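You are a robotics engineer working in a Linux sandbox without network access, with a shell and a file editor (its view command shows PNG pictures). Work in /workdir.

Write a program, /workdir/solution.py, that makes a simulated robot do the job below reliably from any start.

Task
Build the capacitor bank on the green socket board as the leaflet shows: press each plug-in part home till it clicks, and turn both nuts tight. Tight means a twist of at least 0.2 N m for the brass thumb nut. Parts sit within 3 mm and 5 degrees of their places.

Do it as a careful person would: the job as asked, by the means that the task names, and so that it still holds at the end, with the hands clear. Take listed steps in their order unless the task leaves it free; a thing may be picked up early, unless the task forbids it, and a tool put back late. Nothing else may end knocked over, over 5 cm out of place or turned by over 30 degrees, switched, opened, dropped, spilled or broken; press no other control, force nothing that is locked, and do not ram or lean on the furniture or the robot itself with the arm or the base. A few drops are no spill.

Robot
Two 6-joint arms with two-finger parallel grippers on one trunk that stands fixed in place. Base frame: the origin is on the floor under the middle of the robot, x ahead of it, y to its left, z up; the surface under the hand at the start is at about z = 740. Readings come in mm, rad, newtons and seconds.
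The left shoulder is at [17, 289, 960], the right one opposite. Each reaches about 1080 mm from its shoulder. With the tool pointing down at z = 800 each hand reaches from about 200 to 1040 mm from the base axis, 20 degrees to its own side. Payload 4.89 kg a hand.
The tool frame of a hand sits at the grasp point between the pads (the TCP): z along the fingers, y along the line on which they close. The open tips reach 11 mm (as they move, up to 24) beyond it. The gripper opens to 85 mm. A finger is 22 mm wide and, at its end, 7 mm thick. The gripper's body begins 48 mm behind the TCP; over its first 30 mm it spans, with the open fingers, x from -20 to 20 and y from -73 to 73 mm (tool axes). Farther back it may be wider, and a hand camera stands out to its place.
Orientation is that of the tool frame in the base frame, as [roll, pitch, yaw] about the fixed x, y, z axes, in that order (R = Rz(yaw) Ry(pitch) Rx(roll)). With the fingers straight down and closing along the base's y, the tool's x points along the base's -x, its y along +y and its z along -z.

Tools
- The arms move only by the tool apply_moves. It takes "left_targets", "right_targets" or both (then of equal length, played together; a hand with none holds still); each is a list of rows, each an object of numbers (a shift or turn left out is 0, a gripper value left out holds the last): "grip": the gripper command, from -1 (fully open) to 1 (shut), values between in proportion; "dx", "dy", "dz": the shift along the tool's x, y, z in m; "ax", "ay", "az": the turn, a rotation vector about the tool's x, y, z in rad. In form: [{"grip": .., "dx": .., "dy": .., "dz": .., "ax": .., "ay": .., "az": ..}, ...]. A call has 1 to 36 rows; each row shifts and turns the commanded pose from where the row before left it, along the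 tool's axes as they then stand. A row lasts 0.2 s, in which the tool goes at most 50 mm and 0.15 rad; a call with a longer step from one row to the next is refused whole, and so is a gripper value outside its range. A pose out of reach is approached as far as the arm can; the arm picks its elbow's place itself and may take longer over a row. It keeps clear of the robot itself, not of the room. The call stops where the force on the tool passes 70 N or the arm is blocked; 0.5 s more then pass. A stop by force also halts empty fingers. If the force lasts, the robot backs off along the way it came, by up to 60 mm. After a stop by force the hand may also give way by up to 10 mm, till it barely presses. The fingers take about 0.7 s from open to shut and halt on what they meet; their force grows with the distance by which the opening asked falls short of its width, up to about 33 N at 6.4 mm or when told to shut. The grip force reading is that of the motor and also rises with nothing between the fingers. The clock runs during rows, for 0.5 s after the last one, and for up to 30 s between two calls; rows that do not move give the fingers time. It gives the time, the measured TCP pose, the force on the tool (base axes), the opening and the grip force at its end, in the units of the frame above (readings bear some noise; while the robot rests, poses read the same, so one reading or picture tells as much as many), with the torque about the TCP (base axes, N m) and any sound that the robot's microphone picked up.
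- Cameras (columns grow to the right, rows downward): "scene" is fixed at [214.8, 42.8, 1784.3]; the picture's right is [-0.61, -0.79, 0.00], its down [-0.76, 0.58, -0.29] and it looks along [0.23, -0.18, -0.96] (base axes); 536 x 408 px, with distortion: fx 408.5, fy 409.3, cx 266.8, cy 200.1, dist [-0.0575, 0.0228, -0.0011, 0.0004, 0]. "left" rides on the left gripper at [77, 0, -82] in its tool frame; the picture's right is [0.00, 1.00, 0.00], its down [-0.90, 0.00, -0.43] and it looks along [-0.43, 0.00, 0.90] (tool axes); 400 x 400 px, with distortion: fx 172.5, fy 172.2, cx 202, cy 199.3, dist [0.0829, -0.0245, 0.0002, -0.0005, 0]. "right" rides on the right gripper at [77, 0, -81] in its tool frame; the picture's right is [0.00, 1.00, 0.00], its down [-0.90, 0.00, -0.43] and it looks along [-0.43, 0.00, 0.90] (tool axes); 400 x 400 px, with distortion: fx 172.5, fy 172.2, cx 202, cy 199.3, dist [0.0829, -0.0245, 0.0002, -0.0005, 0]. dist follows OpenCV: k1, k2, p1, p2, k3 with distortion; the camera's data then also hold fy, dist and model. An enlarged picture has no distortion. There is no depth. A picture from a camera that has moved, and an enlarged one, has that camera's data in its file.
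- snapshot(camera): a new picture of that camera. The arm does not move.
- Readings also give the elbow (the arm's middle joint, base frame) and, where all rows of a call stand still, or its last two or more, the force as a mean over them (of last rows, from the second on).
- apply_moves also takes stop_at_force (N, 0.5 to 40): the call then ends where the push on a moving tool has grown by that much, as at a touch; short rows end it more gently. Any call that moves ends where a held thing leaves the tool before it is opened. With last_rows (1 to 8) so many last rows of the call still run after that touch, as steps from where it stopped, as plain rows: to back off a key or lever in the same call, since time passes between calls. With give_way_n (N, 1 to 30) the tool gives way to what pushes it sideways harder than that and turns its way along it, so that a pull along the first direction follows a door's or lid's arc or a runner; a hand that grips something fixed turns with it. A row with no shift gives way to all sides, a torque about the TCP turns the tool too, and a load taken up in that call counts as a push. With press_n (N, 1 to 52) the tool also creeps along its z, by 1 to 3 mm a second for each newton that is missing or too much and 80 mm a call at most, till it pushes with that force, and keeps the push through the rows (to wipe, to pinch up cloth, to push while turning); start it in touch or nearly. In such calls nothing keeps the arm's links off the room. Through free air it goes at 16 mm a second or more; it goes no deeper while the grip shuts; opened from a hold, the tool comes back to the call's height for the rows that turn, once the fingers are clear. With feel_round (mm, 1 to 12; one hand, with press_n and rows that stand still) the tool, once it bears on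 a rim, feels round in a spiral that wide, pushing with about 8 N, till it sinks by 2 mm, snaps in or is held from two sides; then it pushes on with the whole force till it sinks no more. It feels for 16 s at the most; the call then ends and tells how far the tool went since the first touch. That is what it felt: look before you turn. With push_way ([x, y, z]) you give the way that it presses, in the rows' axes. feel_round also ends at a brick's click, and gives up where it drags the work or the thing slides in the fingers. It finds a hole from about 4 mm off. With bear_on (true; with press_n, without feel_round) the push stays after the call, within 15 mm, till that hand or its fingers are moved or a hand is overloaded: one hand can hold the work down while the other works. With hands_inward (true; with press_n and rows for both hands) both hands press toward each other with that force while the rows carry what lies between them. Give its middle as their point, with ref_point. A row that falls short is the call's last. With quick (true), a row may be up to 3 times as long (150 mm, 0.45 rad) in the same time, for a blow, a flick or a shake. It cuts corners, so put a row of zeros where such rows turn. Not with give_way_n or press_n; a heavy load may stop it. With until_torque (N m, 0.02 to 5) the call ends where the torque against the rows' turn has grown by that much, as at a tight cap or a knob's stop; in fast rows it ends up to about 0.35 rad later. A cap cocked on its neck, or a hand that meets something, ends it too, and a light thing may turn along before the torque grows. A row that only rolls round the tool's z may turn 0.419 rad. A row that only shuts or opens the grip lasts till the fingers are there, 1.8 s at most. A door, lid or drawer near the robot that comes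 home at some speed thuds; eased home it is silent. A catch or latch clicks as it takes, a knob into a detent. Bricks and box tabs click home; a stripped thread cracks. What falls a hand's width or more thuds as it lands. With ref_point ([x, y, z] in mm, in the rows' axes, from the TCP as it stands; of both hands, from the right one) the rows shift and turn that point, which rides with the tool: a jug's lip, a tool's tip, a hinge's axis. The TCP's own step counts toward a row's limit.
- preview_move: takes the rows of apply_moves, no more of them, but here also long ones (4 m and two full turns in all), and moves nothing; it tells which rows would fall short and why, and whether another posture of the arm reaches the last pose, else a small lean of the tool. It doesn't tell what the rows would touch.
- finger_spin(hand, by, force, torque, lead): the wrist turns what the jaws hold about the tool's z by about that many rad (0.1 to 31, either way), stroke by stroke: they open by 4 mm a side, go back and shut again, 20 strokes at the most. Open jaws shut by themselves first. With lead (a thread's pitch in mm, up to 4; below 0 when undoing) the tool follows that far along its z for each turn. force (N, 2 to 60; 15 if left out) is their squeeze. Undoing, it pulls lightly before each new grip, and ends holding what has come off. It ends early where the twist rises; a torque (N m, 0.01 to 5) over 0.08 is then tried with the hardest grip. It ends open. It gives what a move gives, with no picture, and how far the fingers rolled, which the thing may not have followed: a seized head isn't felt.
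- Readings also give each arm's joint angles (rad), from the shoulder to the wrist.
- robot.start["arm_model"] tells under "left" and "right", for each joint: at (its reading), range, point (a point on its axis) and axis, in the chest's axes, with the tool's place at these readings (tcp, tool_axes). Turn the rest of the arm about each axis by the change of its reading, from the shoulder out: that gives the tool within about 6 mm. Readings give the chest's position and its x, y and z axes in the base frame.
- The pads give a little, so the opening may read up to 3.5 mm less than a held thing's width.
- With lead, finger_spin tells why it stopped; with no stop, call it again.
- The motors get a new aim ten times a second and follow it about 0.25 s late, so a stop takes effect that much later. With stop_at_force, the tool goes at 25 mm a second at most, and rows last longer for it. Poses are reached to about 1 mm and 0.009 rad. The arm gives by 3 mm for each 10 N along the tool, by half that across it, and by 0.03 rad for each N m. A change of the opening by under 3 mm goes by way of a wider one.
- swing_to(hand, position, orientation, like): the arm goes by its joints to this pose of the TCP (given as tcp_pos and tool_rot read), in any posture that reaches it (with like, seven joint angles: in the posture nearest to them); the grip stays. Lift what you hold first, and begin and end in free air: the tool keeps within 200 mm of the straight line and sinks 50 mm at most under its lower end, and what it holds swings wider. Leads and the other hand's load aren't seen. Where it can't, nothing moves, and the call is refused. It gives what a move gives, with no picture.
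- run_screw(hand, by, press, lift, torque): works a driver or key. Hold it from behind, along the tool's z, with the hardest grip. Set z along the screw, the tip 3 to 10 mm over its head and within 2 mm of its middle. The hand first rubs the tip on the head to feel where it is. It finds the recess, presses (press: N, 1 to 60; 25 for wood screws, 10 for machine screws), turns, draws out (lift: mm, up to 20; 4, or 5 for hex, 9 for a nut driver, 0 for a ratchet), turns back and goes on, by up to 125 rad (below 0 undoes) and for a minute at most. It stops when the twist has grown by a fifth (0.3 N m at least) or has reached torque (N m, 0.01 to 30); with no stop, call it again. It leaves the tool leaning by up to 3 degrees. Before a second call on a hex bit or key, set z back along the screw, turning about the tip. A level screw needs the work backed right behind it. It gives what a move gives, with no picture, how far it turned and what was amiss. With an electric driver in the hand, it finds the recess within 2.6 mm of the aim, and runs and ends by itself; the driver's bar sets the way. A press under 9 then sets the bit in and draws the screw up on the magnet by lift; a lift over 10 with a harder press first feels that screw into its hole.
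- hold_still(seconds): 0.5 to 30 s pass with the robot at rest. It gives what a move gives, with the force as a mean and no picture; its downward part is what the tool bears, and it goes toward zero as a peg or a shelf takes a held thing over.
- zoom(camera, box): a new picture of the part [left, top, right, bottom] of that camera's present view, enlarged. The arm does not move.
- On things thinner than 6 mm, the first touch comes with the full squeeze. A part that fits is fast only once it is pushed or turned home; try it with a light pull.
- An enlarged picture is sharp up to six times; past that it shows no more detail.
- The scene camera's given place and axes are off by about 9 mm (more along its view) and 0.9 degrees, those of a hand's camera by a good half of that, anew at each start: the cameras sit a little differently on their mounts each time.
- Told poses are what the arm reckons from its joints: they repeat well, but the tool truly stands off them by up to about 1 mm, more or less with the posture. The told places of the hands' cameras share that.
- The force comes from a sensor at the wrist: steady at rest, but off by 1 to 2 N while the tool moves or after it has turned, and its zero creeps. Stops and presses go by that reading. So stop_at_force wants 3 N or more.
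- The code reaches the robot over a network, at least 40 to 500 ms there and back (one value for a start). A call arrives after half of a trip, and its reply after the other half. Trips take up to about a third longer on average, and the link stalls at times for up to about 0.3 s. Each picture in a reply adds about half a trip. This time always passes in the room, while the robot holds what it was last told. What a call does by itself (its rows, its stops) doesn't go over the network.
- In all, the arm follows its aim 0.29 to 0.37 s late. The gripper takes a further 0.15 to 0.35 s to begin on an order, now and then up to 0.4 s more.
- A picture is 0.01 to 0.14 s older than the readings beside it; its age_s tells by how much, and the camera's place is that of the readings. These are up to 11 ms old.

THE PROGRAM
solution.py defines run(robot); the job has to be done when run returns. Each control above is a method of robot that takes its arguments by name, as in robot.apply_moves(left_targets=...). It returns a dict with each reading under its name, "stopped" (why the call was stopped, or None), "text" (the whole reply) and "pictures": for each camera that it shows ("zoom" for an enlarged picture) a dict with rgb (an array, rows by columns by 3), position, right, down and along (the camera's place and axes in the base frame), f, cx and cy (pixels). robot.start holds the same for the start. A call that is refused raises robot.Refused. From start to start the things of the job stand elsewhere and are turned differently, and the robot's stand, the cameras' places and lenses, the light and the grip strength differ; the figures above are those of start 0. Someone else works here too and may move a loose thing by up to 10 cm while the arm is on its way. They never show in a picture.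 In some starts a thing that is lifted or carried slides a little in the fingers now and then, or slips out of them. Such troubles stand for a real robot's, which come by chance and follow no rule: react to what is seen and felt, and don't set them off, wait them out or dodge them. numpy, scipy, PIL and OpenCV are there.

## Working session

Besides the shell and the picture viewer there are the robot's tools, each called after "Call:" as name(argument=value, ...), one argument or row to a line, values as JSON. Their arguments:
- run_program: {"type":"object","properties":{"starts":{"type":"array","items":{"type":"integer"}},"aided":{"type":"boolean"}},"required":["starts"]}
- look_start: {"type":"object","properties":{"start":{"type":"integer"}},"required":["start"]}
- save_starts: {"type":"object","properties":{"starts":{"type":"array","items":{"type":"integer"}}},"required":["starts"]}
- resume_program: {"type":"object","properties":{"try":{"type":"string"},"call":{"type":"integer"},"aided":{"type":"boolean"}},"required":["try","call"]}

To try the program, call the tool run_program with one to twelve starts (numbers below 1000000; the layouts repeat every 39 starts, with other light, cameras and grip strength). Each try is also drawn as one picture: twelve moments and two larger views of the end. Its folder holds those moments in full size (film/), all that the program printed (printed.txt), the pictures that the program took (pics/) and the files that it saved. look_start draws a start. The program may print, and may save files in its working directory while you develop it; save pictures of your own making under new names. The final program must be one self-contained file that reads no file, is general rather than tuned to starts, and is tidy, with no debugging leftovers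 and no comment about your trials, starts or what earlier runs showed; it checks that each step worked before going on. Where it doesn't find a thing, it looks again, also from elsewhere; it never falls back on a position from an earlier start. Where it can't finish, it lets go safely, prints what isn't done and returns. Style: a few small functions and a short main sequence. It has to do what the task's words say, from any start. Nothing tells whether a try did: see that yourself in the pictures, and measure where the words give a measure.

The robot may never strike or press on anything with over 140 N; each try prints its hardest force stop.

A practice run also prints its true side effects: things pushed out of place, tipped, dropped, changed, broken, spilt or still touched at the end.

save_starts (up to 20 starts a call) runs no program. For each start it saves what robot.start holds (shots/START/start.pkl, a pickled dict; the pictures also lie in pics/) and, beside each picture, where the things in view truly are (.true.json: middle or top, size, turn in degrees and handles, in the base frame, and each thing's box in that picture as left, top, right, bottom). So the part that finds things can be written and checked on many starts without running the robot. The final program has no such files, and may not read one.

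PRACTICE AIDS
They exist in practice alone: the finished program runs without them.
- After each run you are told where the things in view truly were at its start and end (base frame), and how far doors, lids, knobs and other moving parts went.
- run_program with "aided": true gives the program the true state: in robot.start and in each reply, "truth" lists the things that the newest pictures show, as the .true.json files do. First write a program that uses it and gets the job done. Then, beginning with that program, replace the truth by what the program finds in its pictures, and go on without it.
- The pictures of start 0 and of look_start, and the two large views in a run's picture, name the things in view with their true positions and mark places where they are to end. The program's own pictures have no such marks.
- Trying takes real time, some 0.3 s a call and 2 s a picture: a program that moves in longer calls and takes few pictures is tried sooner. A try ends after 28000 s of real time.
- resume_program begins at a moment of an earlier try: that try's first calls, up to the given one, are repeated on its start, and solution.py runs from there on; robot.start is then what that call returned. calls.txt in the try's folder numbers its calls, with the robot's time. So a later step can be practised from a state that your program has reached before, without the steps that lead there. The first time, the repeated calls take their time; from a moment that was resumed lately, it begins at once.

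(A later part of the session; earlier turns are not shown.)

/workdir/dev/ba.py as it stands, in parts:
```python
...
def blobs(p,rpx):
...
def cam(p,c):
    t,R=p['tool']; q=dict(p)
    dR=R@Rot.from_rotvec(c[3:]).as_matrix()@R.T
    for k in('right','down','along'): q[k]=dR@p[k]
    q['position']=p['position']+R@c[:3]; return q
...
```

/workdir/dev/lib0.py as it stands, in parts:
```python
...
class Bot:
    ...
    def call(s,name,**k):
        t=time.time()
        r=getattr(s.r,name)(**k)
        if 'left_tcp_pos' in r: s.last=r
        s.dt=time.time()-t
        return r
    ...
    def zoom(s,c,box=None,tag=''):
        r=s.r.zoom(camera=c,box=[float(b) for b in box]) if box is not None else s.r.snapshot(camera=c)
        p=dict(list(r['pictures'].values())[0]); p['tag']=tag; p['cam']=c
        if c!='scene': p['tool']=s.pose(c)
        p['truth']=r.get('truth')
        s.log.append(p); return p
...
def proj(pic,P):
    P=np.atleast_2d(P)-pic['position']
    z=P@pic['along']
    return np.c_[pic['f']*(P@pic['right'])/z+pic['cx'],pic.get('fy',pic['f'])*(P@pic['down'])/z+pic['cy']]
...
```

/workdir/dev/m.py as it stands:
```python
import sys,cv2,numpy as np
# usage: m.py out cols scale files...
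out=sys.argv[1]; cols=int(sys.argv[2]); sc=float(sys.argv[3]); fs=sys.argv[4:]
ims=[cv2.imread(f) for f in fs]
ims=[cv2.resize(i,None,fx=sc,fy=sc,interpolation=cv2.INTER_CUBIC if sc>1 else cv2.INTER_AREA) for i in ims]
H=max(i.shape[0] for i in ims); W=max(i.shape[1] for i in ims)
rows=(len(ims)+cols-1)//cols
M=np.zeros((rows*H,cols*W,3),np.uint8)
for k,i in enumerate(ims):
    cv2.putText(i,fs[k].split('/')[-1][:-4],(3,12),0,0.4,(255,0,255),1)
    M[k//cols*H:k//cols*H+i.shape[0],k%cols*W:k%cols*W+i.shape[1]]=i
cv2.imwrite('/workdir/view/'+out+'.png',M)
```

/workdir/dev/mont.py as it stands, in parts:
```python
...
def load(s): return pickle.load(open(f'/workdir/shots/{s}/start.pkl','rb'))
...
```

```bash
cd /workdir; d=$(ls -d runs/* | tail -1); echo $d; cut -c1-170 $d/printed.txt | grep -v -e elbow -e chest -e 'joint' -e '_rot:'; f=($(ls $d/pics/*.png | tail -13)); python3 dev/m.py a 5 0.9 ${f[@]}
```

```text
runs/007_start1
right goto [ 500. -300. 1000.] err [0.  0.5 0.3] [-0.21 -0.   -0.09] F [-0.3, 0.2, 0.1] q [-0.03 -0.07  2.01  1.94  1.57 -0.03] [-0. -0. -0. -0. -0. -0.] None t 1.4
left goto [500. 100. 900.] err [-0.8  0.2 -0.2] [-0.09  0.11  0.09] F [0.4, 0.2, -0.1] q [0.38 0.26 1.94 2.2  1.57 0.38] [ 0. -0.  0.  0.  0.  0.] None t 2.8
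a tcp [499.2, 100.2, 899.8] [3.14, 0.002, 3.14] cam [500.25  98.13 900.15] [-0.07 -0.18 -0.14] ['stopped', 'text', 'taken', 'pictures'] None
hold tcp [499.7, 100.2, 900.0] [3.141, 0.002, 3.14] cam [500.46  98.17 900.15] [-0.1  -0.18 -0.14] ['stopped', 'text', 'taken', 'pictures'] None
hold tcp [499.7, 100.2, 900.0] [3.141, 0.002, 3.14] cam [500.46  98.17 900.25] [-0.1  -0.18 -0.14] ['stopped', 'text', 'taken', 'pictures'] None
zero tcp [499.7, 100.1, 900.0] [3.141, 0.002, 3.14] cam [500.46  98.17 900.25] [-0.1  -0.18 -0.14] ['stopped', 'text', 'taken', 'pictures'] None
zero tcp [499.7, 100.2, 900.0] [3.141, 0.002, 3.14] cam [500.46  98.18 900.15] [-0.09 -0.18 -0.14] ['stopped', 'text', 'taken', 'pictures'] None
zero tcp [499.7, 100.2, 900.0] [3.141, 0.002, 3.14] cam [500.46  98.17 900.25] [-0.1  -0.18 -0.14] ['stopped', 'text', 'taken', 'pictures'] None
dy.5 tcp [499.7, 100.2, 900.0] [3.141, 0.002, 3.14] cam [500.46  98.17 900.25] [-0.1  -0.18 -0.14] ['stopped', 'text', 'taken', 'pictures'] None
dy.5 tcp [499.9, 101.3, 899.9] [3.141, 0.002, 3.14] cam [500.02  99.1  900.12] [-0.08 -0.16 -0.14] ['stopped', 'text', 'taken', 'pictures'] None
dy.5 tcp [499.8, 101.2, 900.0] [3.141, 0.002, 3.14] cam [500.02  99.1  900.12] [-0.08 -0.16 -0.14] ['stopped', 'text', 'taken', 'pictures'] None
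dy.5 tcp [500.0, 102.0, 899.9] [3.141, 0.002, 3.14] cam [500.45 100.1  900.34] [-0.08 -0.18 -0.14] ['stopped', 'text', 'taken', 'pictures'] None
dy.5 tcp [500.0, 101.9, 900.0] [3.141, 0.002, 3.14] cam [500.35 100.1  900.34] [-0.08 -0.18 -0.14] ['stopped', 'text', 'taken', 'pictures'] None
dx20 tcp [480.2, 102.5, 900.2] [3.141, 0.003, 3.14] cam [480.57 100.09 900.34] [-0.09 -0.19 -0.13] ['stopped', 'text', 'taken', 'pictures'] None
dx20 tcp [499.9, 102.9, 900.3] [3.141, 0.0, 3.14] cam [500.34 100.8  900.53] [-0.09 -0.17 -0.13] ['stopped', 'text', 'taken', 'pictures'] None
dx20 tcp [480.4, 102.8, 899.4] [3.141, 0.003, 3.14] cam [480.78 100.76 899.77] [-0.09 -0.2  -0.15] ['stopped', 'text', 'taken', 'pictures'] None
dx20 tcp [500.3, 102.6, 899.8] [3.141, 0.0, 3.14] cam [500.51 100.59 899.89] [-0.08 -0.14 -0.14] ['stopped', 'text', 'taken', 'pictures'] None
dx+- tcp [499.9, 102.4, 899.7] [3.141, 0.002, 3.14] cam [500.24 100.38 899.93] [-0.09 -0.17 -0.14] ['stopped', 'text', 'taken', 'pictures'] None
dx+- tcp [500.2, 102.2, 900.1] [3.141, 0.002, 3.14] cam [500.55 100.08 900.24] [-0.09 -0.18 -0.14] ['stopped', 'text', 'taken', 'pictures'] None
dx+- tcp [500.0, 103.0, 900.0] [3.141, 0.002, 3.14] cam [500.35 100.98 900.14] [-0.09 -0.18 -0.14] ['stopped', 'text', 'taken', 'pictures'] None
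right goto [ 450. -350. 1000.] err [-0.3 -0.2  0. ] [-0.09  0.11 -0.09] F [-0.1, -0.4, -0.4] q [-0.17 -0.23  2.15  1.92  1.57 -0.17] [-0. -0.  0.  0. -0. -0.] None t 31.4
left goto [520. -20. 900.] err [ 0.5 -0.2  0.5] [-0.21  0.    0.09] F [-0.6, 0.4, 0.0] q [0.55 0.45 1.65 2.1  1.57 0.55] [ 0.  0. -0. -0.  0.  0.] None t 32.9
left goto [ 520. -100.  880.] err [0.  0.8 0.8] [ 0.09 -0.4  -0.03] F [-0.4, -0.3, 0.1] q [0.65 0.59 1.48 2.07 1.57 0.65] [-0.   -0.   -0.   -0.01 -0.   -0.  ] None t 37.
left goto [470.  60. 900.] err [-0.2 -0.7 -0.6] [-0.09  0.29 -0.38] F [0.4, -0.2, -0.1] q [0.48 0.26 1.93 2.2  1.57 0.48] [0.   0.   0.   0.01 0.   0.01] None t 41.4
left goto [600. -10. 860.] err [-0.2 -0.7  0. ] [ 0.13 -0.14  0.18] F [2.4, 0.8, -2.0] q [0.48 0.61 1.51 2.12 1.57 1.7 ] [-0.  0. -0. -0. -0. -0.] None t 46.2
left goto [600. -40. 860.] err [-0.5  0.   0. ] [-0.3  -0.01 -0.06] F [-2.7, -0.5, 1.7] q [ 0.52  0.65  1.44  2.09  1.58 -0.7 ] [ 0.    0.   -0.   -0.    0.01  0.  ] None
left goto [560. -20. 980.] err [ 0.5  0.4 -0.9] [-0.02 -0.   -0.09] F [0.4, 0.2, -0.4] q [0.52 0.44 1.45 1.89 1.57 0.52] [-0.  0.  0.  0.  0.  0.] None t 56.9
left goto [ 450.  350. 1000.] err [ 0.3  0.  -0.6] [ 0.09  0.   -0.02] F [0.1, 0.0, -0.1] q [-0.17 -0.23  2.14  1.92  1.57 -0.17] [-0.  0.  0.  0. -0. -0.] None t 61.6
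right goto [520. -20. 900.] err [ 0.1 -0.1  0.1] [ 0.32 -0.06 -0.09] F [-0.4, 0.0, 0.4] q [0.5  0.4  1.74 2.13 1.57 0.49] [ 0.    0.   -0.   -0.01  0.   -0.  ] None t 64.
right goto [ 520. -100.  880.] err [-0.6 -0.1  0.7] [-0.21  0.    0.38] F [-0.3, 0.4, 0.1] q [0.36 0.32 1.91 2.23 1.57 0.37] [-0.   -0.    0.    0.   -0.    0.01] None t 
right goto [470.  60. 900.] err [ 0.1 -0.2 -0.2] [-0.09  0.11 -0.02] F [-0.4, -0.1, 0.0] q [0.65 0.44 1.67 2.12 1.57 0.65] [-0. -0.  0.  0.  0. -0.] None t 70.9
right goto [600. -10. 860.] err [0.7 0.  0.2] [ 0.07 -0.31 -0.11] F [2.2, 1.3, -0.7] q [ 0.45  0.59  1.55  2.13  1.57 -0.77] [-0.    0.   -0.01 -0.01 -0.   -0.  ] None t 
right goto [600. -40. 860.] err [-0.6  0.3  0.5] [ 0.26  0.13 -0.01] F [-2.7, -1.1, 1.1] q [0.41 0.55 1.62 2.17 1.58 1.63] [ 0.   -0.    0.    0.    0.01  0.  ] None t 81
right goto [560. -20. 980.] err [-0.7 -0.8 -0.2] [-0.38 -0.   -0.32] F [-0.2, 0.1, -0.3] q [0.46 0.38 1.54 1.92 1.57 0.46] [-0.   -0.    0.01  0.01 -0.   -0.01] None t 86
right goto [ 450. -250.  950.] err [ 0.7 -0.1  1. ] [0.19 0.31 0.09] F [2.4, -0.1, -1.2] q [-0.35 -0.11  2.3   1.86  0.85 -2.05] [ 0. -0.  0.  0.  0.  0.] None t 92.0
right grip -0.35 57.2 0.0 93.5
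left grip -0.35 57.2 0.1 95.1
left goto [364.13  82.7  830.  ] err [-0.63 -0.   -0.9 ] [-0.15 -0.12 -0.02] F [-4.1, -1.5, 3.1] q [ 0.54  0.21  2.25  2.46  1.57 -3.  ] [ 0.  0. -0. -0.  0.  0.] None t 
left goto [364.13  82.7  765.  ] err [-0.03  0.1   0.9 ] [ 0.19 -0.08  0.32] F [-5.1, -1.4, 3.3] q [ 0.54  0.37  2.29  2.67  1.57 -3.01] [-0.   -0.    0.   -0.   -0.   -0
left grip 1 42.0 38.7 104.8
t: 104.8
left_tcp_pos: [364.3, 82.7, 766.2]
left_force: [-5.0, -1.3, 6.3]
left_mean force: [-4.9, -1.44, 5.18]
left_moment: [0.18, -0.76, -0.04]
left_grip_width: 42.0
left_gripper_force: 38.7
right_tcp_pos: [450.7, -250.1, 951.2]
right_force: [2.0, -0.2, -1.3]
right_mean force: [2.11, -0.14, -1.46]
right_moment: [0.2, 0.16, 0.27]
right_grip_width: 57.2
right_gripper_force: 0.0
left goto [364.13  82.7  850.  ] err [ 0.27 -0.   -1.  ] [ 0.06 -0.09 -0.08] F [-4.4, -1.8, 2.2] q [ 0.54  0.16  2.24  2.4   1.57 -3.  ] [-0.  0.  0.  0. -0.  0.] None t 
left goto [430.   0. 880.] err [-0.1 -0.4  0.5] [-0.02  0.23 -0.01] F [-4.6, 0.3, 3.6] q [ 0.29  0.32  2.3   2.9   0.83 -1.17] [ 0.   -0.    0.    0.01  0.    0.  ] None 
right goto [430.   -65.27 924.05] err [-1.   -0.03 -0.05] [ 0.37 -0.23 -0.1 ] F [2.3, -0.2, -1.1] q [ 0.13  0.09  2.35  2.56  0.8  -1.39] [ 0.   -0.   -0.   -0.01  0.01 -
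right move [430.   -36.98 895.77] err [ 1.1  -0.02 -0.27] [-0.32 -0.14 -0.02] F [-0.3, 0.1, 0.1] w 57.2 None t 115.7 2.01 [] []
t: 115.7
left_tcp_pos: [430.0, -0.3, 880.4]
left_force: [-4.1, 0.5, 3.3]
left_moment: [0.24, -0.52, 0.34]
left_grip_width: 42.0
left_gripper_force: 38.8
right_tcp_pos: [431.1, -37.0, 895.5]
right_force: [-0.3, 0.1, 0.1]
right_moment: [0.0, -0.02, -0.04]
right_grip_width: 57.2
right_gripper_force: 0.0
right grip 1 42.0 38.8 118.3
t: 118.3
left_tcp_pos: [430.2, -0.2, 880.4]
left_force: [-3.1, 1.2, 3.0]
left_mean force: [-3.13, 0.54, 3.07]
left_moment: [0.01, -0.63, 0.55]
left_grip_width: 42.0
left_gripper_force: 38.7
right_tcp_pos: [430.2, -37.2, 895.7]
right_force: [-1.0, -0.9, 0.1]
right_mean force: [-1.22, -0.34, 0.38]
right_moment: [0.28, 0.13, -0.1]
right_grip_width: 42.0
right_gripper_force: 38.8
left grip -0.35 57.6 0.0 120.5
t: 120.5
left_tcp_pos: [430.0, -0.3, 880.3]
left_force: [-4.3, 0.4, 3.7]
left_mean force: [-4.13, 0.37, 3.36]
left_moment: [0.26, -0.51, 0.37]
left_grip_width: 57.6
left_gripper_force: 0.0
right_tcp_pos: [430.4, -37.1, 895.5]
right_force: [-0.3, 0.1, 0.0]
right_mean force: [-0.44, 0.0, -0.09]
right_moment: [-0.03, -0.01, -0.03]
right_grip_width: 42.0
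right_gripper_force: 38.6
left move [430.    42.43 922.43] err [-0.4   0.07  0.07] [-0.02 -0.06 -0.12] F [-4.3, 0.0, 3.2] w 57.6 None t 121.8 1.02 [] []
left goto [450. 300. 950.] err [ 0.  -0.2 -0.2] [0.03 0.11 0.32] F [-0.5, -0.7, 0.4] q [-0.04 -0.14  2.21  2.08  1.57 -0.04] [-0.   -0.    0.    0.    0.   -0.01] None t 
right goto [620.   50.  812.3] err [0.5 0.  1. ] [0.06 0.03 0.13] F [0.4, 1.8, 0.2] q [ 0.51  0.76  1.4   2.15  1.57 -1.06] [-0.  0. -0. -0.  0.  0.] None t 127.8
```

View /workdir/view/a.png

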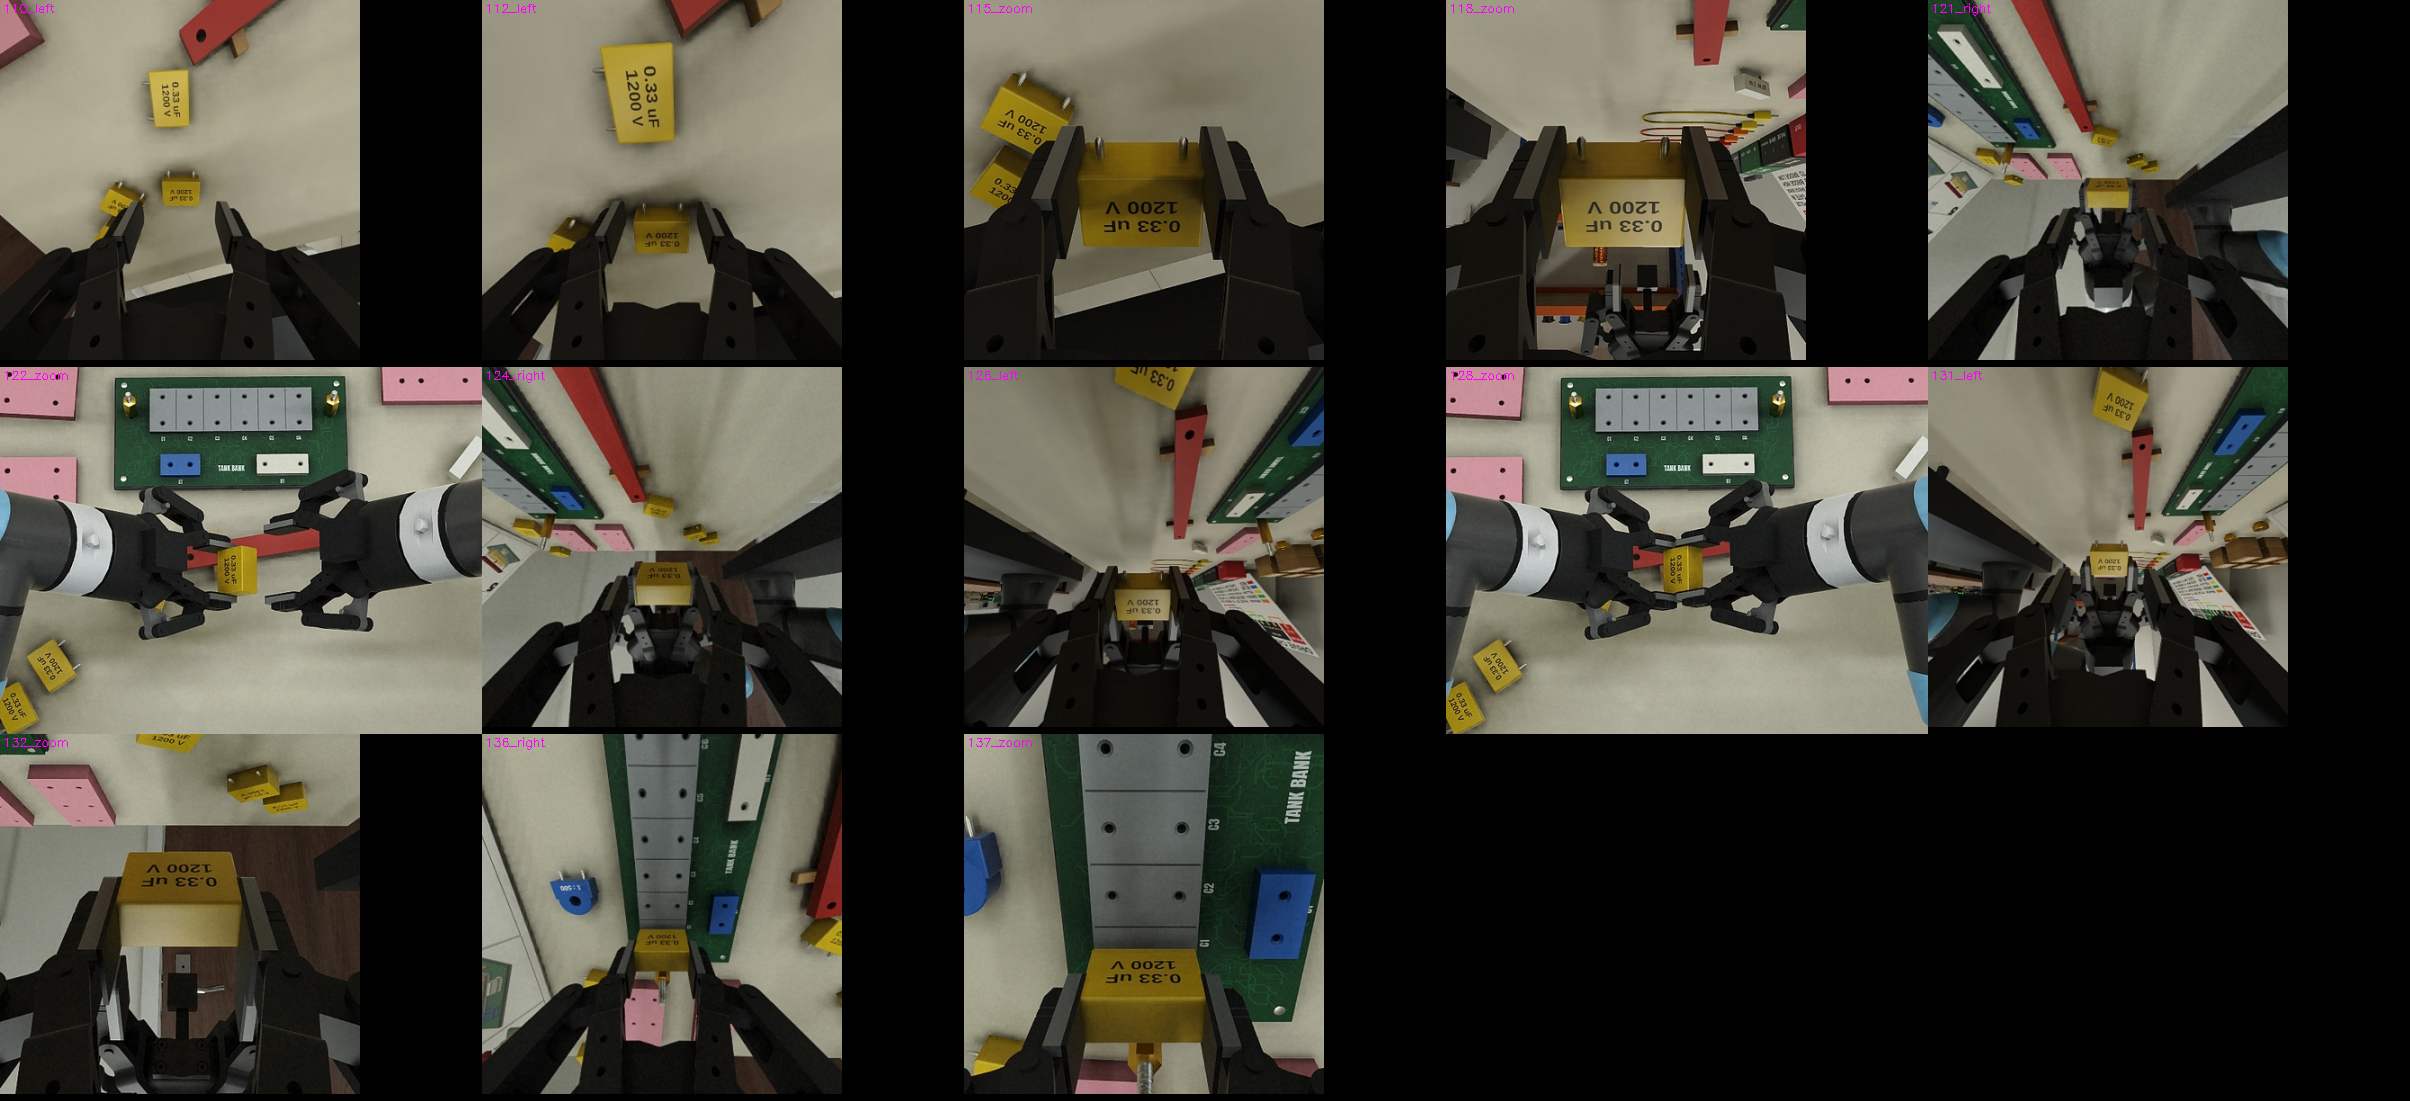

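```bash
cd /workdir; cat > dev/ba3.py <<'E'
import sys; sys.path.insert(0,'/workdir/dev')
from ba import *
a=np.radians(25.4)
MR=np.array([[0,1,0],[-np.cos(a),0,-np.sin(a)],[-np.sin(a),0,np.cos(a)]]).T; MT=np.array([77,0,-81.6])
L2=pickle.load(open('runs/007_start1/log.pkl','rb'))
H0=np.array([[x,-20+y,762] for y in np.arange(-2.5,3)*28 for x in (606,634)]+[[562,-20+y,762] for y in (42,62,-34,-70)],float)
for mode in('tcp','cam'):
  def conv(p):
    p=dict(p)
    if p['cam']=='scene': return p
    if mode=='cam':
        Rc=np.c_[p['right'],p['down'],p['along']]; R=Rc@MR.T; t=p['position']-R@MT; p['tool']=(t,R)
    else:
        t,R=p['tool']; p['position']=t+R@MT; p['right'],p['down'],p['along']=(R@MR).T
    return p
  B=[conv(p) for p in L2+L if p['tag']=='board']
  obs=[]
  for i,p in enumerate(B):
    uv=proj(p,H0); k=p['f']/np.linalg.norm(p['position']-H0[5]); b=blobs(p,1.7*k)
    best=max((((np.linalg.norm((uv+s)[:,None]-b[None],axis=2).min(1)<3*k).sum(),tuple(s)) for s in b-uv[5] if np.linalg.norm(s)<13*k))
    D=np.linalg.norm((uv+best[1])[:,None]-b[None],axis=2)
    idx=np.where(D.min(1)<3*k)[0]; obs.append((idx,b[D.argmin(1)[idx]],k))
  def res(x):
    H=x[12:].reshape(-1,3)
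    return np.concatenate([(proj(cam(p,x[:6] if p['cam']=='left' else x[6:12]),H[o[0]])-o[1]).ravel()/o[2] for p,o in zip(B,obs)])
  r=least_squares(res,np.r_[np.zeros(12),H0.ravel()],x_scale='jac')
  print(mode,r.x[:3],np.degrees(r.x[3:6]),r.x[6:9],np.degrees(r.x[9:12])); print(r.x[12:].reshape(-1,3)); print(np.std(r.fun))
  k=0
  for o,p in zip(obs,B):
    e=r.fun[k:k+2*len(o[0])].reshape(-1,2);k+=2*len(o[0]); m=e.mean(0);print(p['cam'],len(e),m,m[0]*p['right']+m[1]*p['down'],e.std(0))
pickle.dump([cam(conv(p),r.x[:6] if p['cam']=='left' else r.x[6:12]) for p in L+L2 if p['cam']!='scene'],open('dev/L1.pkl','wb'))
E
python3 dev/ba3.py
```

```text
tcp [-1.89  3.4  -0.53] [0.46 0.25 0.23] [ 6.85  1.58 -3.98] [ 0.05  0.44 -0.11]
[[605.84 -90.49 761.8 ]
 [633.81 -90.51 761.91]
 [605.93 -62.56 761.7 ]
 [633.95 -62.58 761.62]
 [606.   -34.53 761.61]
 [633.95 -34.6  761.75]
 [606.06  -6.56 761.61]
 [634.08  -6.57 761.63]
 [606.09  21.47 761.64]
 [634.1   21.39 761.68]
 [606.15  49.42 761.69]
 [634.12  49.39 761.79]
 [562.14  21.53 761.49]
 [562.17  41.52 761.54]
 [562.04 -54.41 761.52]
 [561.97 -90.39 761.44]]
0.24578074590020138
left 16 [-0.28 -0.18] [-0.16 -0.28 -0.08] [0.06 0.08]
left 11 [-0.02 -0.05] [-0.05 -0.02 -0.02] [0.06 0.06]
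left 12 [-0.18  0.13] [ 0.12 -0.17  0.06] [0.16 0.05]
left 16 [0.04 0.06] [-0.02  0.07  0.03] [0.12 0.11]
left 16 [-0.07  0.03] [-0.06 -0.05  0.01] [0.16 0.12]
left 16 [-0.27 -0.14] [-0.13 -0.27 -0.06] [0.06 0.04]
right 15 [ 0.06 -0.01] [-0.01  0.06 -0.01] [0.08 0.1 ]
right 11 [-0.    0.04] [ 0.03 -0.    0.02] [0.13 0.05]
right 11 [ 0.1  -0.01] [-0.   0.1 -0. ] [0.05 0.05]
right 10 [-0.03  0.01] [0.03 0.   0.01] [0.06 0.04]
right 9 [ 0.07 -0.11] [ 0.03  0.11 -0.05] [0.07 0.17]
right 16 [0.04 0.08] [0.08 0.04 0.04] [0.05 0.04]
left 16 [ 0.94 -0.13] [-0.13  0.94  0.  ] [0.2  0.16]
left 16 [-0.08 -0.14] [-0.13 -0.08 -0.06] [0.1  0.07]
left 16 [-0.08  0.08] [0.1  0.06 0.02] [0.06 0.07]
left 16 [0.11 0.07] [-0.08 -0.09  0.  ] [0.14 0.11]
left 16 [-0.06  0.3 ] [-0.01 -0.3   0.08] [0.09 0.12]
right 16 [-0.4   0.07] [ 0.07 -0.4   0.  ] [0.1  0.11]
right 14 [ 0.37 -0.01] [-0.01  0.37 -0.01] [0.14 0.09]
right 15 [0.28 0.21] [ 0.31 -0.15  0.06] [0.09 0.12]
right 16 [-0.35 -0.18] [ 0.11  0.38 -0.  ] [0.13 0.2 ]
right 15 [-0.04 -0.14] [ 0.01 -0.14 -0.04] [0.13 0.07]
cam [-1.66  3.06 -1.12] [ 0.36  0.31 -0.07] [ 6.9   1.23 -5.65] [0.01 0.59 0.01]
[[605.81 -91.84 762.51]
 [633.79 -91.85 762.66]
 [605.85 -63.79 762.51]
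 [633.85 -63.81 762.62]
 [605.91 -35.76 762.52]
 [633.87 -35.83 762.68]
 [605.97  -7.77 762.48]
 [634.01  -7.77 762.51]
 [606.02  20.21 762.62]
 [634.05  20.13 762.59]
 [606.11  48.15 762.53]
 [634.08  48.12 762.69]
 [562.14  20.18 762.1 ]
 [562.24  39.98 762.15]
 [561.96 -55.71 762.11]
 [561.96 -91.82 762.2 ]]
0.5854085592968401
left 16 [ 0.28 -0.28] [-0.25  0.28 -0.12] [0.13 0.19]
left 11 [ 0.44 -0.08] [-0.08  0.44 -0.04] [0.15 0.12]
left 12 [ 0.21 -0.22] [-0.2   0.21 -0.09] [0.23 0.15]
left 16 [0.29 0.73] [-0.04  0.72  0.31] [0.16 0.14]
left 16 [-0.29 -0.72] [-0.49  0.51 -0.31] [0.12 0.13]
left 16 [ 0.3  -0.37] [-0.33  0.3  -0.16] [0.1  0.17]
right 15 [-0.45  0.25] [ 0.23 -0.45  0.11] [0.15 0.1 ]
right 11 [-0.4  -0.04] [-0.04 -0.4  -0.02] [0.16 0.11]
right 11 [-0.16  0.03] [ 0.03 -0.16  0.01] [0.26 0.11]
right 10 [-0.45 -0.85] [ 0.15 -0.87 -0.36] [0.15 0.08]
right 9 [0.53 0.88] [ 0.77 -0.57  0.39] [0.19 0.32]
right 15 [-0.31  0.31] [ 0.28 -0.31  0.13] [0.14 0.12]
left 16 [ 0.25 -0.1 ] [-0.1   0.25 -0.  ] [0.14 0.15]
left 16 [0.34 0.07] [0.07 0.34 0.03] [0.11 0.17]
left 16 [0.05 0.85] [0.09 0.82 0.23] [0.17 0.11]
left 16 [-1.11  0.81] [-0.6   1.24  0.  ] [0.13 0.18]
left 16 [-0.7  -0.64] [-0.8   0.49 -0.17] [0.13 0.15]
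right 16 [-0.44 -0.04] [-0.04 -0.44  0.  ] [0.16 0.15]
right 15 [-0.62  0.37] [ 0.33 -0.62  0.16] [0.17 0.14]
right 15 [0.75 0.75] [ 0.86 -0.58  0.2 ] [0.18 0.2 ]
right 16 [ 1.49 -0.71] [ 0.96 -1.34 -0.  ] [0.18 0.17]
right 15 [ 0.06 -0.93] [-0.21 -0.87 -0.25] [0.15 0.17]
```

```bash
cd /workdir; tail -4 runs/007_start1/calls.txt; cat > dev/e4.py <<'E'
def brief(r,h):
    extra=[l for l in r['text'].split('\n') if not any(l.startswith(k) for k in('left','right','chest','t:'))]
    print(r['t'],r[h+'_tcp_pos'],r[h+'_tool_rot'],r[h+'_force'],r[h+'_moment'],r[h+'_grip_width'],r['stopped'],extra,[k for k in r if k.split('_')[0].split(' ')[0] not in('left','right','chest','t','text','pictures','stopped')])
def run(robot):
    b=Bot(robot)
    r=b.call('hold_still',seconds=.5); brief(r,'right')
    for i in range(22):
        r=b.call('apply_moves',right_targets=[{'dz':.001}]); brief(r,'right')
        if r['right_force'][2]>40: break
    b.zoom('right',[110,110,290,290])
    for i in range(8):
        r=b.call('apply_moves',right_targets=[{'dz':-.002}]); brief(r,'right')
    b.zoom('right',[110,110,290,290])
    b.zoom('scene',[220,140,320,210])
E
cat dev/lib0.py dev/e4.py > solution.py
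```

```text
112 125.8 s apply_moves
113 127.8 s apply_moves
114 128.1 s snapshot
115 128.4 s zoom
```

Call:
resume_program(
  try="runs/007_start1",
  call=115,
)

```text
start 1: the program ran to its end; ended at 162 s after 34 calls; force stops 0; side effects: bank capacitor2 is still touched; picture: runs/008_start1/film.png
truly, at the start (base frame, mm): red clamp bar middle [483.0, -78.0, 755.0], turned -81.0 degrees; yellow tank capacitor middle [363.0, 156.0, 750.0], turned 124.0 degrees; yellow tank capacitor middle [440.0, 64.0, 750.0], turned -93.0 degrees; yellow tank capacitor middle [354.0, 87.0, 750.0], turned -23.0 degrees; yellow tank capacitor middle [317.0, 199.0, 750.0], turned -72.0 degrees; yellow tank capacitor middle [732.0, 295.0, 750.0], turned -46.0 degrees; yellow tank capacitor middle [707.0, 142.0, 750.0], turned 165.0 degrees; blue current sensor middle [704.0, 13.0, 748.0], turned -177.0 degrees; white bleeder resistor middle [566.0, -261.0, 753.0], turned 141.0 degrees; brass thumb nut middle [782.0, -192.0, 749.0], turned -73.0 degrees; brass thumb nut middle [762.0, -260.0, 749.0], turned 77.0 degrees; antistatic pad middle [545.0, 208.0, 747.0], turned -90.0 degrees; antistatic pad middle [648.0, 210.0, 747.0], turned -94.0 degrees; socket board middle [600.0, -20.0, 778.0], turned -90.0 degrees; bar rest middle [483.0, -78.0, 745.0], turned -81.0 degrees; antistatic pad middle [652.0, -246.0, 747.0], turned -90.0 degrees
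truly, at the end (base frame, mm): red clamp bar middle [483.0, -78.0, 755.0], turned -81.0 degrees; yellow tank capacitor middle [363.0, 156.0, 750.0], turned 124.0 degrees; yellow tank capacitor middle [440.0, 64.0, 750.0], turned -93.0 degrees; yellow tank capacitor middle [620.0, 50.0, 778.0], turned -90.0 degrees; yellow tank capacitor middle [317.0, 199.0, 750.0], turned -72.0 degrees; yellow tank capacitor middle [732.0, 295.0, 750.0], turned -46.0 degrees; yellow tank capacitor middle [707.0, 142.0, 750.0], turned 165.0 degrees; blue current sensor middle [704.0, 13.0, 748.0], turned -177.0 degrees; brass thumb nut middle [782.0, -192.0, 749.0], turned -73.0 degrees; brass thumb nut middle [762.0, -260.0, 749.0], turned 77.0 degrees; socket board middle [600.0, -20.0, 778.0], turned -90.0 degrees; antistatic pad middle [648.0, 210.0, 747.0], turned -94.0 degrees; antistatic pad middle [545.0, 208.0, 747.0], turned -90.0 degrees; bar rest middle [483.0, -78.0, 745.0], turned -81.0 degrees; leaflet middle [863.0, 55.0, 873.0], turned -93.0 degrees; antistatic pad middle [652.0, -246.0, 747.0], turned -90.0 degrees
.8, 50.2, 807.2] [-3.141, 0.003, -1.573] [0.3, 4.9, 4.3] [-0.15, 0.06, -0.04] 42.0 None [] []
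138.1 [620.6, 50.2, 806.9] [-3.141, 0.003, -1.573] [-0.4, 4.3, 6.0] [-0.16, 0.11, -0.03] 42.0 None [] []
139.2 [620.6, 50.2, 806.8] [-3.141, 0.003, -1.573] [-0.6, 4.6, 6.0] [-0.2, 0.1, -0.04] 42.0 None [] []
140.2 [620.3, 50.4, 805.5] [-3.141, 0.003, -1.573] [-0.8, 4.5, 6.6] [-0.19, 0.09, -0.01] 42.0 None [] []
141.3 [620.3, 50.4, 804.9] [3.138, 0.004, -1.573] [-3.2, 4.1, 8.1] [-0.23, 0.16, -0.01] 42.0 None [] []
142.3 [620.2, 50.3, 804.7] [-3.141, 0.004, -1.573] [-1.3, 4.3, 8.4] [-0.21, 0.05, -0.02] 42.0 None [] []
143.3 [620.4, 50.4, 802.8] [3.138, 0.003, -1.572] [-2.8, 4.3, 7.3] [-0.22, 0.2, -0.04] 42.0 None [] []
144.4 [620.2, 50.2, 801.9] [-3.142, 0.003, -1.572] [-1.1, 4.5, 6.5] [-0.22, 0.06, -0.05] 42.0 None ['heard: snap'] ['heard']
145.4 [620.5, 50.4, 800.7] [3.138, 0.003, -1.573] [-3.1, 3.9, 7.0] [-0.17, 0.13, -0.05] 42.0 None [] []
146.4 [620.5, 50.4, 800.6] [3.138, 0.003, -1.573] [-0.8, 4.2, 8.2] [-0.16, 0.06, -0.05] 42.0 None [] []
147.4 [620.5, 50.4, 800.6] [3.138, 0.002, -1.573] [-3.9, 3.2, 11.7] [-0.2, 0.3, 0.0] 42.0 None [] []
148.5 [620.5, 50.4, 800.6] [3.138, 0.003, -1.573] [-1.6, 3.8, 12.8] [-0.27, 0.25, -0.04] 42.0 None [] []
149.5 [620.5, 50.4, 800.6] [3.138, 0.003, -1.573] [-2.3, 3.2, 14.8] [-0.29, 0.14, -0.05] 42.0 None [] []
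150.6 [620.5, 50.4, 800.6] [3.138, 0.002, -1.573] [-2.9, 2.7, 17.0] [-0.27, 0.15, -0.04] 42.0 None [] []
151.7 [620.5, 50.4, 800.6] [3.14, 0.002, -1.573] [-3.1, 2.3, 20.2] [-0.31, 0.45, 0.01] 42.0 None [] []
152.7 [620.5, 50.4, 800.6] [3.14, 0.002, -1.573] [-3.4, 2.1, 20.9] [-0.3, 0.22, -0.03] 42.0 None [] []
154.1 [620.5, 50.4, 800.6] [3.14, 0.002, -1.573] [-1.9, 2.8, 16.9] [-0.25, 0.38, -0.02] 42.0 None [] []
155.1 [620.5, 50.4, 800.6] [3.14, 0.003, -1.573] [-2.0, 3.4, 13.1] [-0.27, 0.13, -0.02] 42.0 None [] []
156.2 [620.5, 50.3, 800.6] [3.14, 0.003, -1.573] [-0.2, 4.3, 8.6] [-0.21, 0.23, -0.03] 42.0 None [] []
157.3 [620.5, 50.3, 800.6] [3.14, 0.003, -1.573] [0.0, 4.9, 5.1] [-0.21, 0.16, -0.01] 42.0 None [] []
158.3 [620.5, 50.3, 800.6] [3.14, 0.003, -1.573] [-1.6, 5.6, 0.9] [-0.22, 0.09, -0.04] 42.0 None [] []
159.3 [620.4, 50.3, 800.6] [3.14, 0.003, -1.573] [1.9, 6.3, 0.7] [-0.14, -0.01, -0.02] 42.0 None [] []
160.6 [620.5, 50.3, 801.8] [3.136, 0.0, -1.572] [-1.5, 3.3, -0.5] [-0.2, 0.12, -0.04] 42.0 None [] []
161.6 [620.7, 50.5, 803.8] [3.138, 0.002, -1.572] [-1.5, 3.6, -0.1] [-0.29, 0.14, -0.01] 42.0 None [] []
```

```bash
cd /workdir; d=$(ls -d runs/* | tail -1); echo $d; cut -c1-220 $d/printed.txt; f=($(ls $d/pics/*.png | tail -3)); python3 dev/m.py a 3 1 ${f[@]}
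```

```text
runs/008_start1
129.8 [620.6, 49.7, 812.7] [-3.142, -0.002, -1.572] [0.5, 1.4, 0.7] [-0.28, 0.08, -0.03] 42.0 None [] []
130.8 [620.6, 49.8, 811.2] [-3.142, -0.002, -1.572] [0.6, 2.0, 0.6] [-0.36, 0.05, -0.04] 42.0 None [] []
131.9 [620.4, 49.8, 810.4] [-3.142, -0.002, -1.572] [0.9, 1.7, 0.6] [-0.29, 0.12, -0.01] 42.0 None [] []
132.9 [620.5, 50.2, 809.6] [-3.142, -0.004, -1.572] [1.0, 4.3, 1.3] [0.65, -0.01, -0.16] 42.0 None [] []
133.9 [620.3, 50.4, 809.1] [-3.141, 0.003, -1.573] [0.8, 5.2, 1.4] [-0.14, 0.07, -0.02] 42.0 None [] []
135.0 [620.4, 50.4, 808.3] [-3.141, 0.002, -1.573] [0.3, 5.2, 2.5] [-0.2, -0.03, -0.01] 42.0 None [] []
136.1 [620.9, 50.3, 807.8] [3.14, 0.003, -1.573] [0.5, 5.3, 2.5] [-0.14, 0.0, -0.03] 42.0 None [] []
137.1 [620.8, 50.2, 807.2] [-3.141, 0.003, -1.573] [0.3, 4.9, 4.3] [-0.15, 0.06, -0.04] 42.0 None [] []
138.1 [620.6, 50.2, 806.9] [-3.141, 0.003, -1.573] [-0.4, 4.3, 6.0] [-0.16, 0.11, -0.03] 42.0 None [] []
139.2 [620.6, 50.2, 806.8] [-3.141, 0.003, -1.573] [-0.6, 4.6, 6.0] [-0.2, 0.1, -0.04] 42.0 None [] []
140.2 [620.3, 50.4, 805.5] [-3.141, 0.003, -1.573] [-0.8, 4.5, 6.6] [-0.19, 0.09, -0.01] 42.0 None [] []
141.3 [620.3, 50.4, 804.9] [3.138, 0.004, -1.573] [-3.2, 4.1, 8.1] [-0.23, 0.16, -0.01] 42.0 None [] []
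142.3 [620.2, 50.3, 804.7] [-3.141, 0.004, -1.573] [-1.3, 4.3, 8.4] [-0.21, 0.05, -0.02] 42.0 None [] []
143.3 [620.4, 50.4, 802.8] [3.138, 0.003, -1.572] [-2.8, 4.3, 7.3] [-0.22, 0.2, -0.04] 42.0 None [] []
144.4 [620.2, 50.2, 801.9] [-3.142, 0.003, -1.572] [-1.1, 4.5, 6.5] [-0.22, 0.06, -0.05] 42.0 None ['heard: snap'] ['heard']
145.4 [620.5, 50.4, 800.7] [3.138, 0.003, -1.573] [-3.1, 3.9, 7.0] [-0.17, 0.13, -0.05] 42.0 None [] []
146.4 [620.5, 50.4, 800.6] [3.138, 0.003, -1.573] [-0.8, 4.2, 8.2] [-0.16, 0.06, -0.05] 42.0 None [] []
147.4 [620.5, 50.4, 800.6] [3.138, 0.002, -1.573] [-3.9, 3.2, 11.7] [-0.2, 0.3, 0.0] 42.0 None [] []
148.5 [620.5, 50.4, 800.6] [3.138, 0.003, -1.573] [-1.6, 3.8, 12.8] [-0.27, 0.25, -0.04] 42.0 None [] []
149.5 [620.5, 50.4, 800.6] [3.138, 0.003, -1.573] [-2.3, 3.2, 14.8] [-0.29, 0.14, -0.05] 42.0 None [] []
150.6 [620.5, 50.4, 800.6] [3.138, 0.002, -1.573] [-2.9, 2.7, 17.0] [-0.27, 0.15, -0.04] 42.0 None [] []
151.7 [620.5, 50.4, 800.6] [3.14, 0.002, -1.573] [-3.1, 2.3, 20.2] [-0.31, 0.45, 0.01] 42.0 None [] []
152.7 [620.5, 50.4, 800.6] [3.14, 0.002, -1.573] [-3.4, 2.1, 20.9] [-0.3, 0.22, -0.03] 42.0 None [] []
154.1 [620.5, 50.4, 800.6] [3.14, 0.002, -1.573] [-1.9, 2.8, 16.9] [-0.25, 0.38, -0.02] 42.0 None [] []
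155.1 [620.5, 50.4, 800.6] [3.14, 0.003, -1.573] [-2.0, 3.4, 13.1] [-0.27, 0.13, -0.02] 42.0 None [] []
156.2 [620.5, 50.3, 800.6] [3.14, 0.003, -1.573] [-0.2, 4.3, 8.6] [-0.21, 0.23, -0.03] 42.0 None [] []
157.3 [620.5, 50.3, 800.6] [3.14, 0.003, -1.573] [0.0, 4.9, 5.1] [-0.21, 0.16, -0.01] 42.0 None [] []
158.3 [620.5, 50.3, 800.6] [3.14, 0.003, -1.573] [-1.6, 5.6, 0.9] [-0.22, 0.09, -0.04] 42.0 None [] []
159.3 [620.4, 50.3, 800.6] [3.14, 0.003, -1.573] [1.9, 6.3, 0.7] [-0.14, -0.01, -0.02] 42.0 None [] []
160.6 [620.5, 50.3, 801.8] [3.136, 0.0, -1.572] [-1.5, 3.3, -0.5] [-0.2, 0.12, -0.04] 42.0 None [] []
161.6 [620.7, 50.5, 803.8] [3.138, 0.002, -1.572] [-1.5, 3.6, -0.1] [-0.29, 0.14, -0.01] 42.0 None [] []
```

View /workdir/view/a.png

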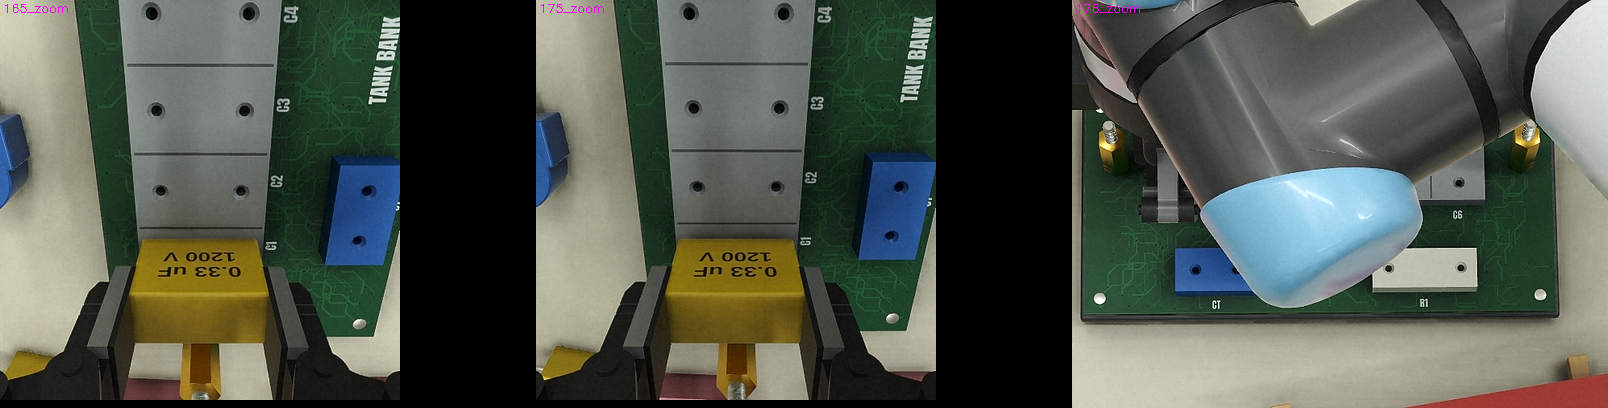

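```bash
cd /workdir; cat > dev/e5.py <<'E'
def brief(r,h,tag=''):
    extra=[l for l in r['text'].split('\n') if not any(l.startswith(k) for k in('left','right','chest','t:'))]
    print(tag,r['t'],r[h+'_tcp_pos'],r[h+'_tool_rot'],r[h+'_force'],r[h+'_grip_width'],r['stopped'],extra)
def run(robot):
    b=Bot(robot)
    def mv(tag,rows,**k):
        r=b.call('apply_moves',right_targets=rows,**k); brief(r,'right',tag); return r
    for ox,oy in ((0,0),(1.5,0),(2.5,0),(3.5,0),(-2,0),(-3,0),(0,2),(0,3)):
        mv('side',[{'dx':ox/1000,'dy':oy/1000},{'dx':0.}])
        mv(f'down {ox} {oy}',[{'dz':.002}]*4+[{'dz':0.}])
        mv('up',[{'dz':-.004}]*2+[{'dx':-ox/1000,'dy':-oy/1000}])
    mv('side',[{'dx':.003,'dy':.001},{'dx':0.}])
    mv('feel',[{'dx':0.}]*2,press_n=16,feel_round=4,)
    mv('still',[{'dx':0.}]*2)
    b.zoom('right',[110,110,290,290])
    mv('press',[{'dx':0.}]*6,press_n=20)
    mv('still',[{'dx':0.}]*2)
    mv('open',[{'grip':-.2}])
    b.zoom('right',[110,110,290,290])
    mv('up',[{'dz':-.025}]*2)
    b.zoom('right',[110,110,290,290])
E
cat dev/lib0.py dev/e5.py > solution.py
```

```text
(no output)
```

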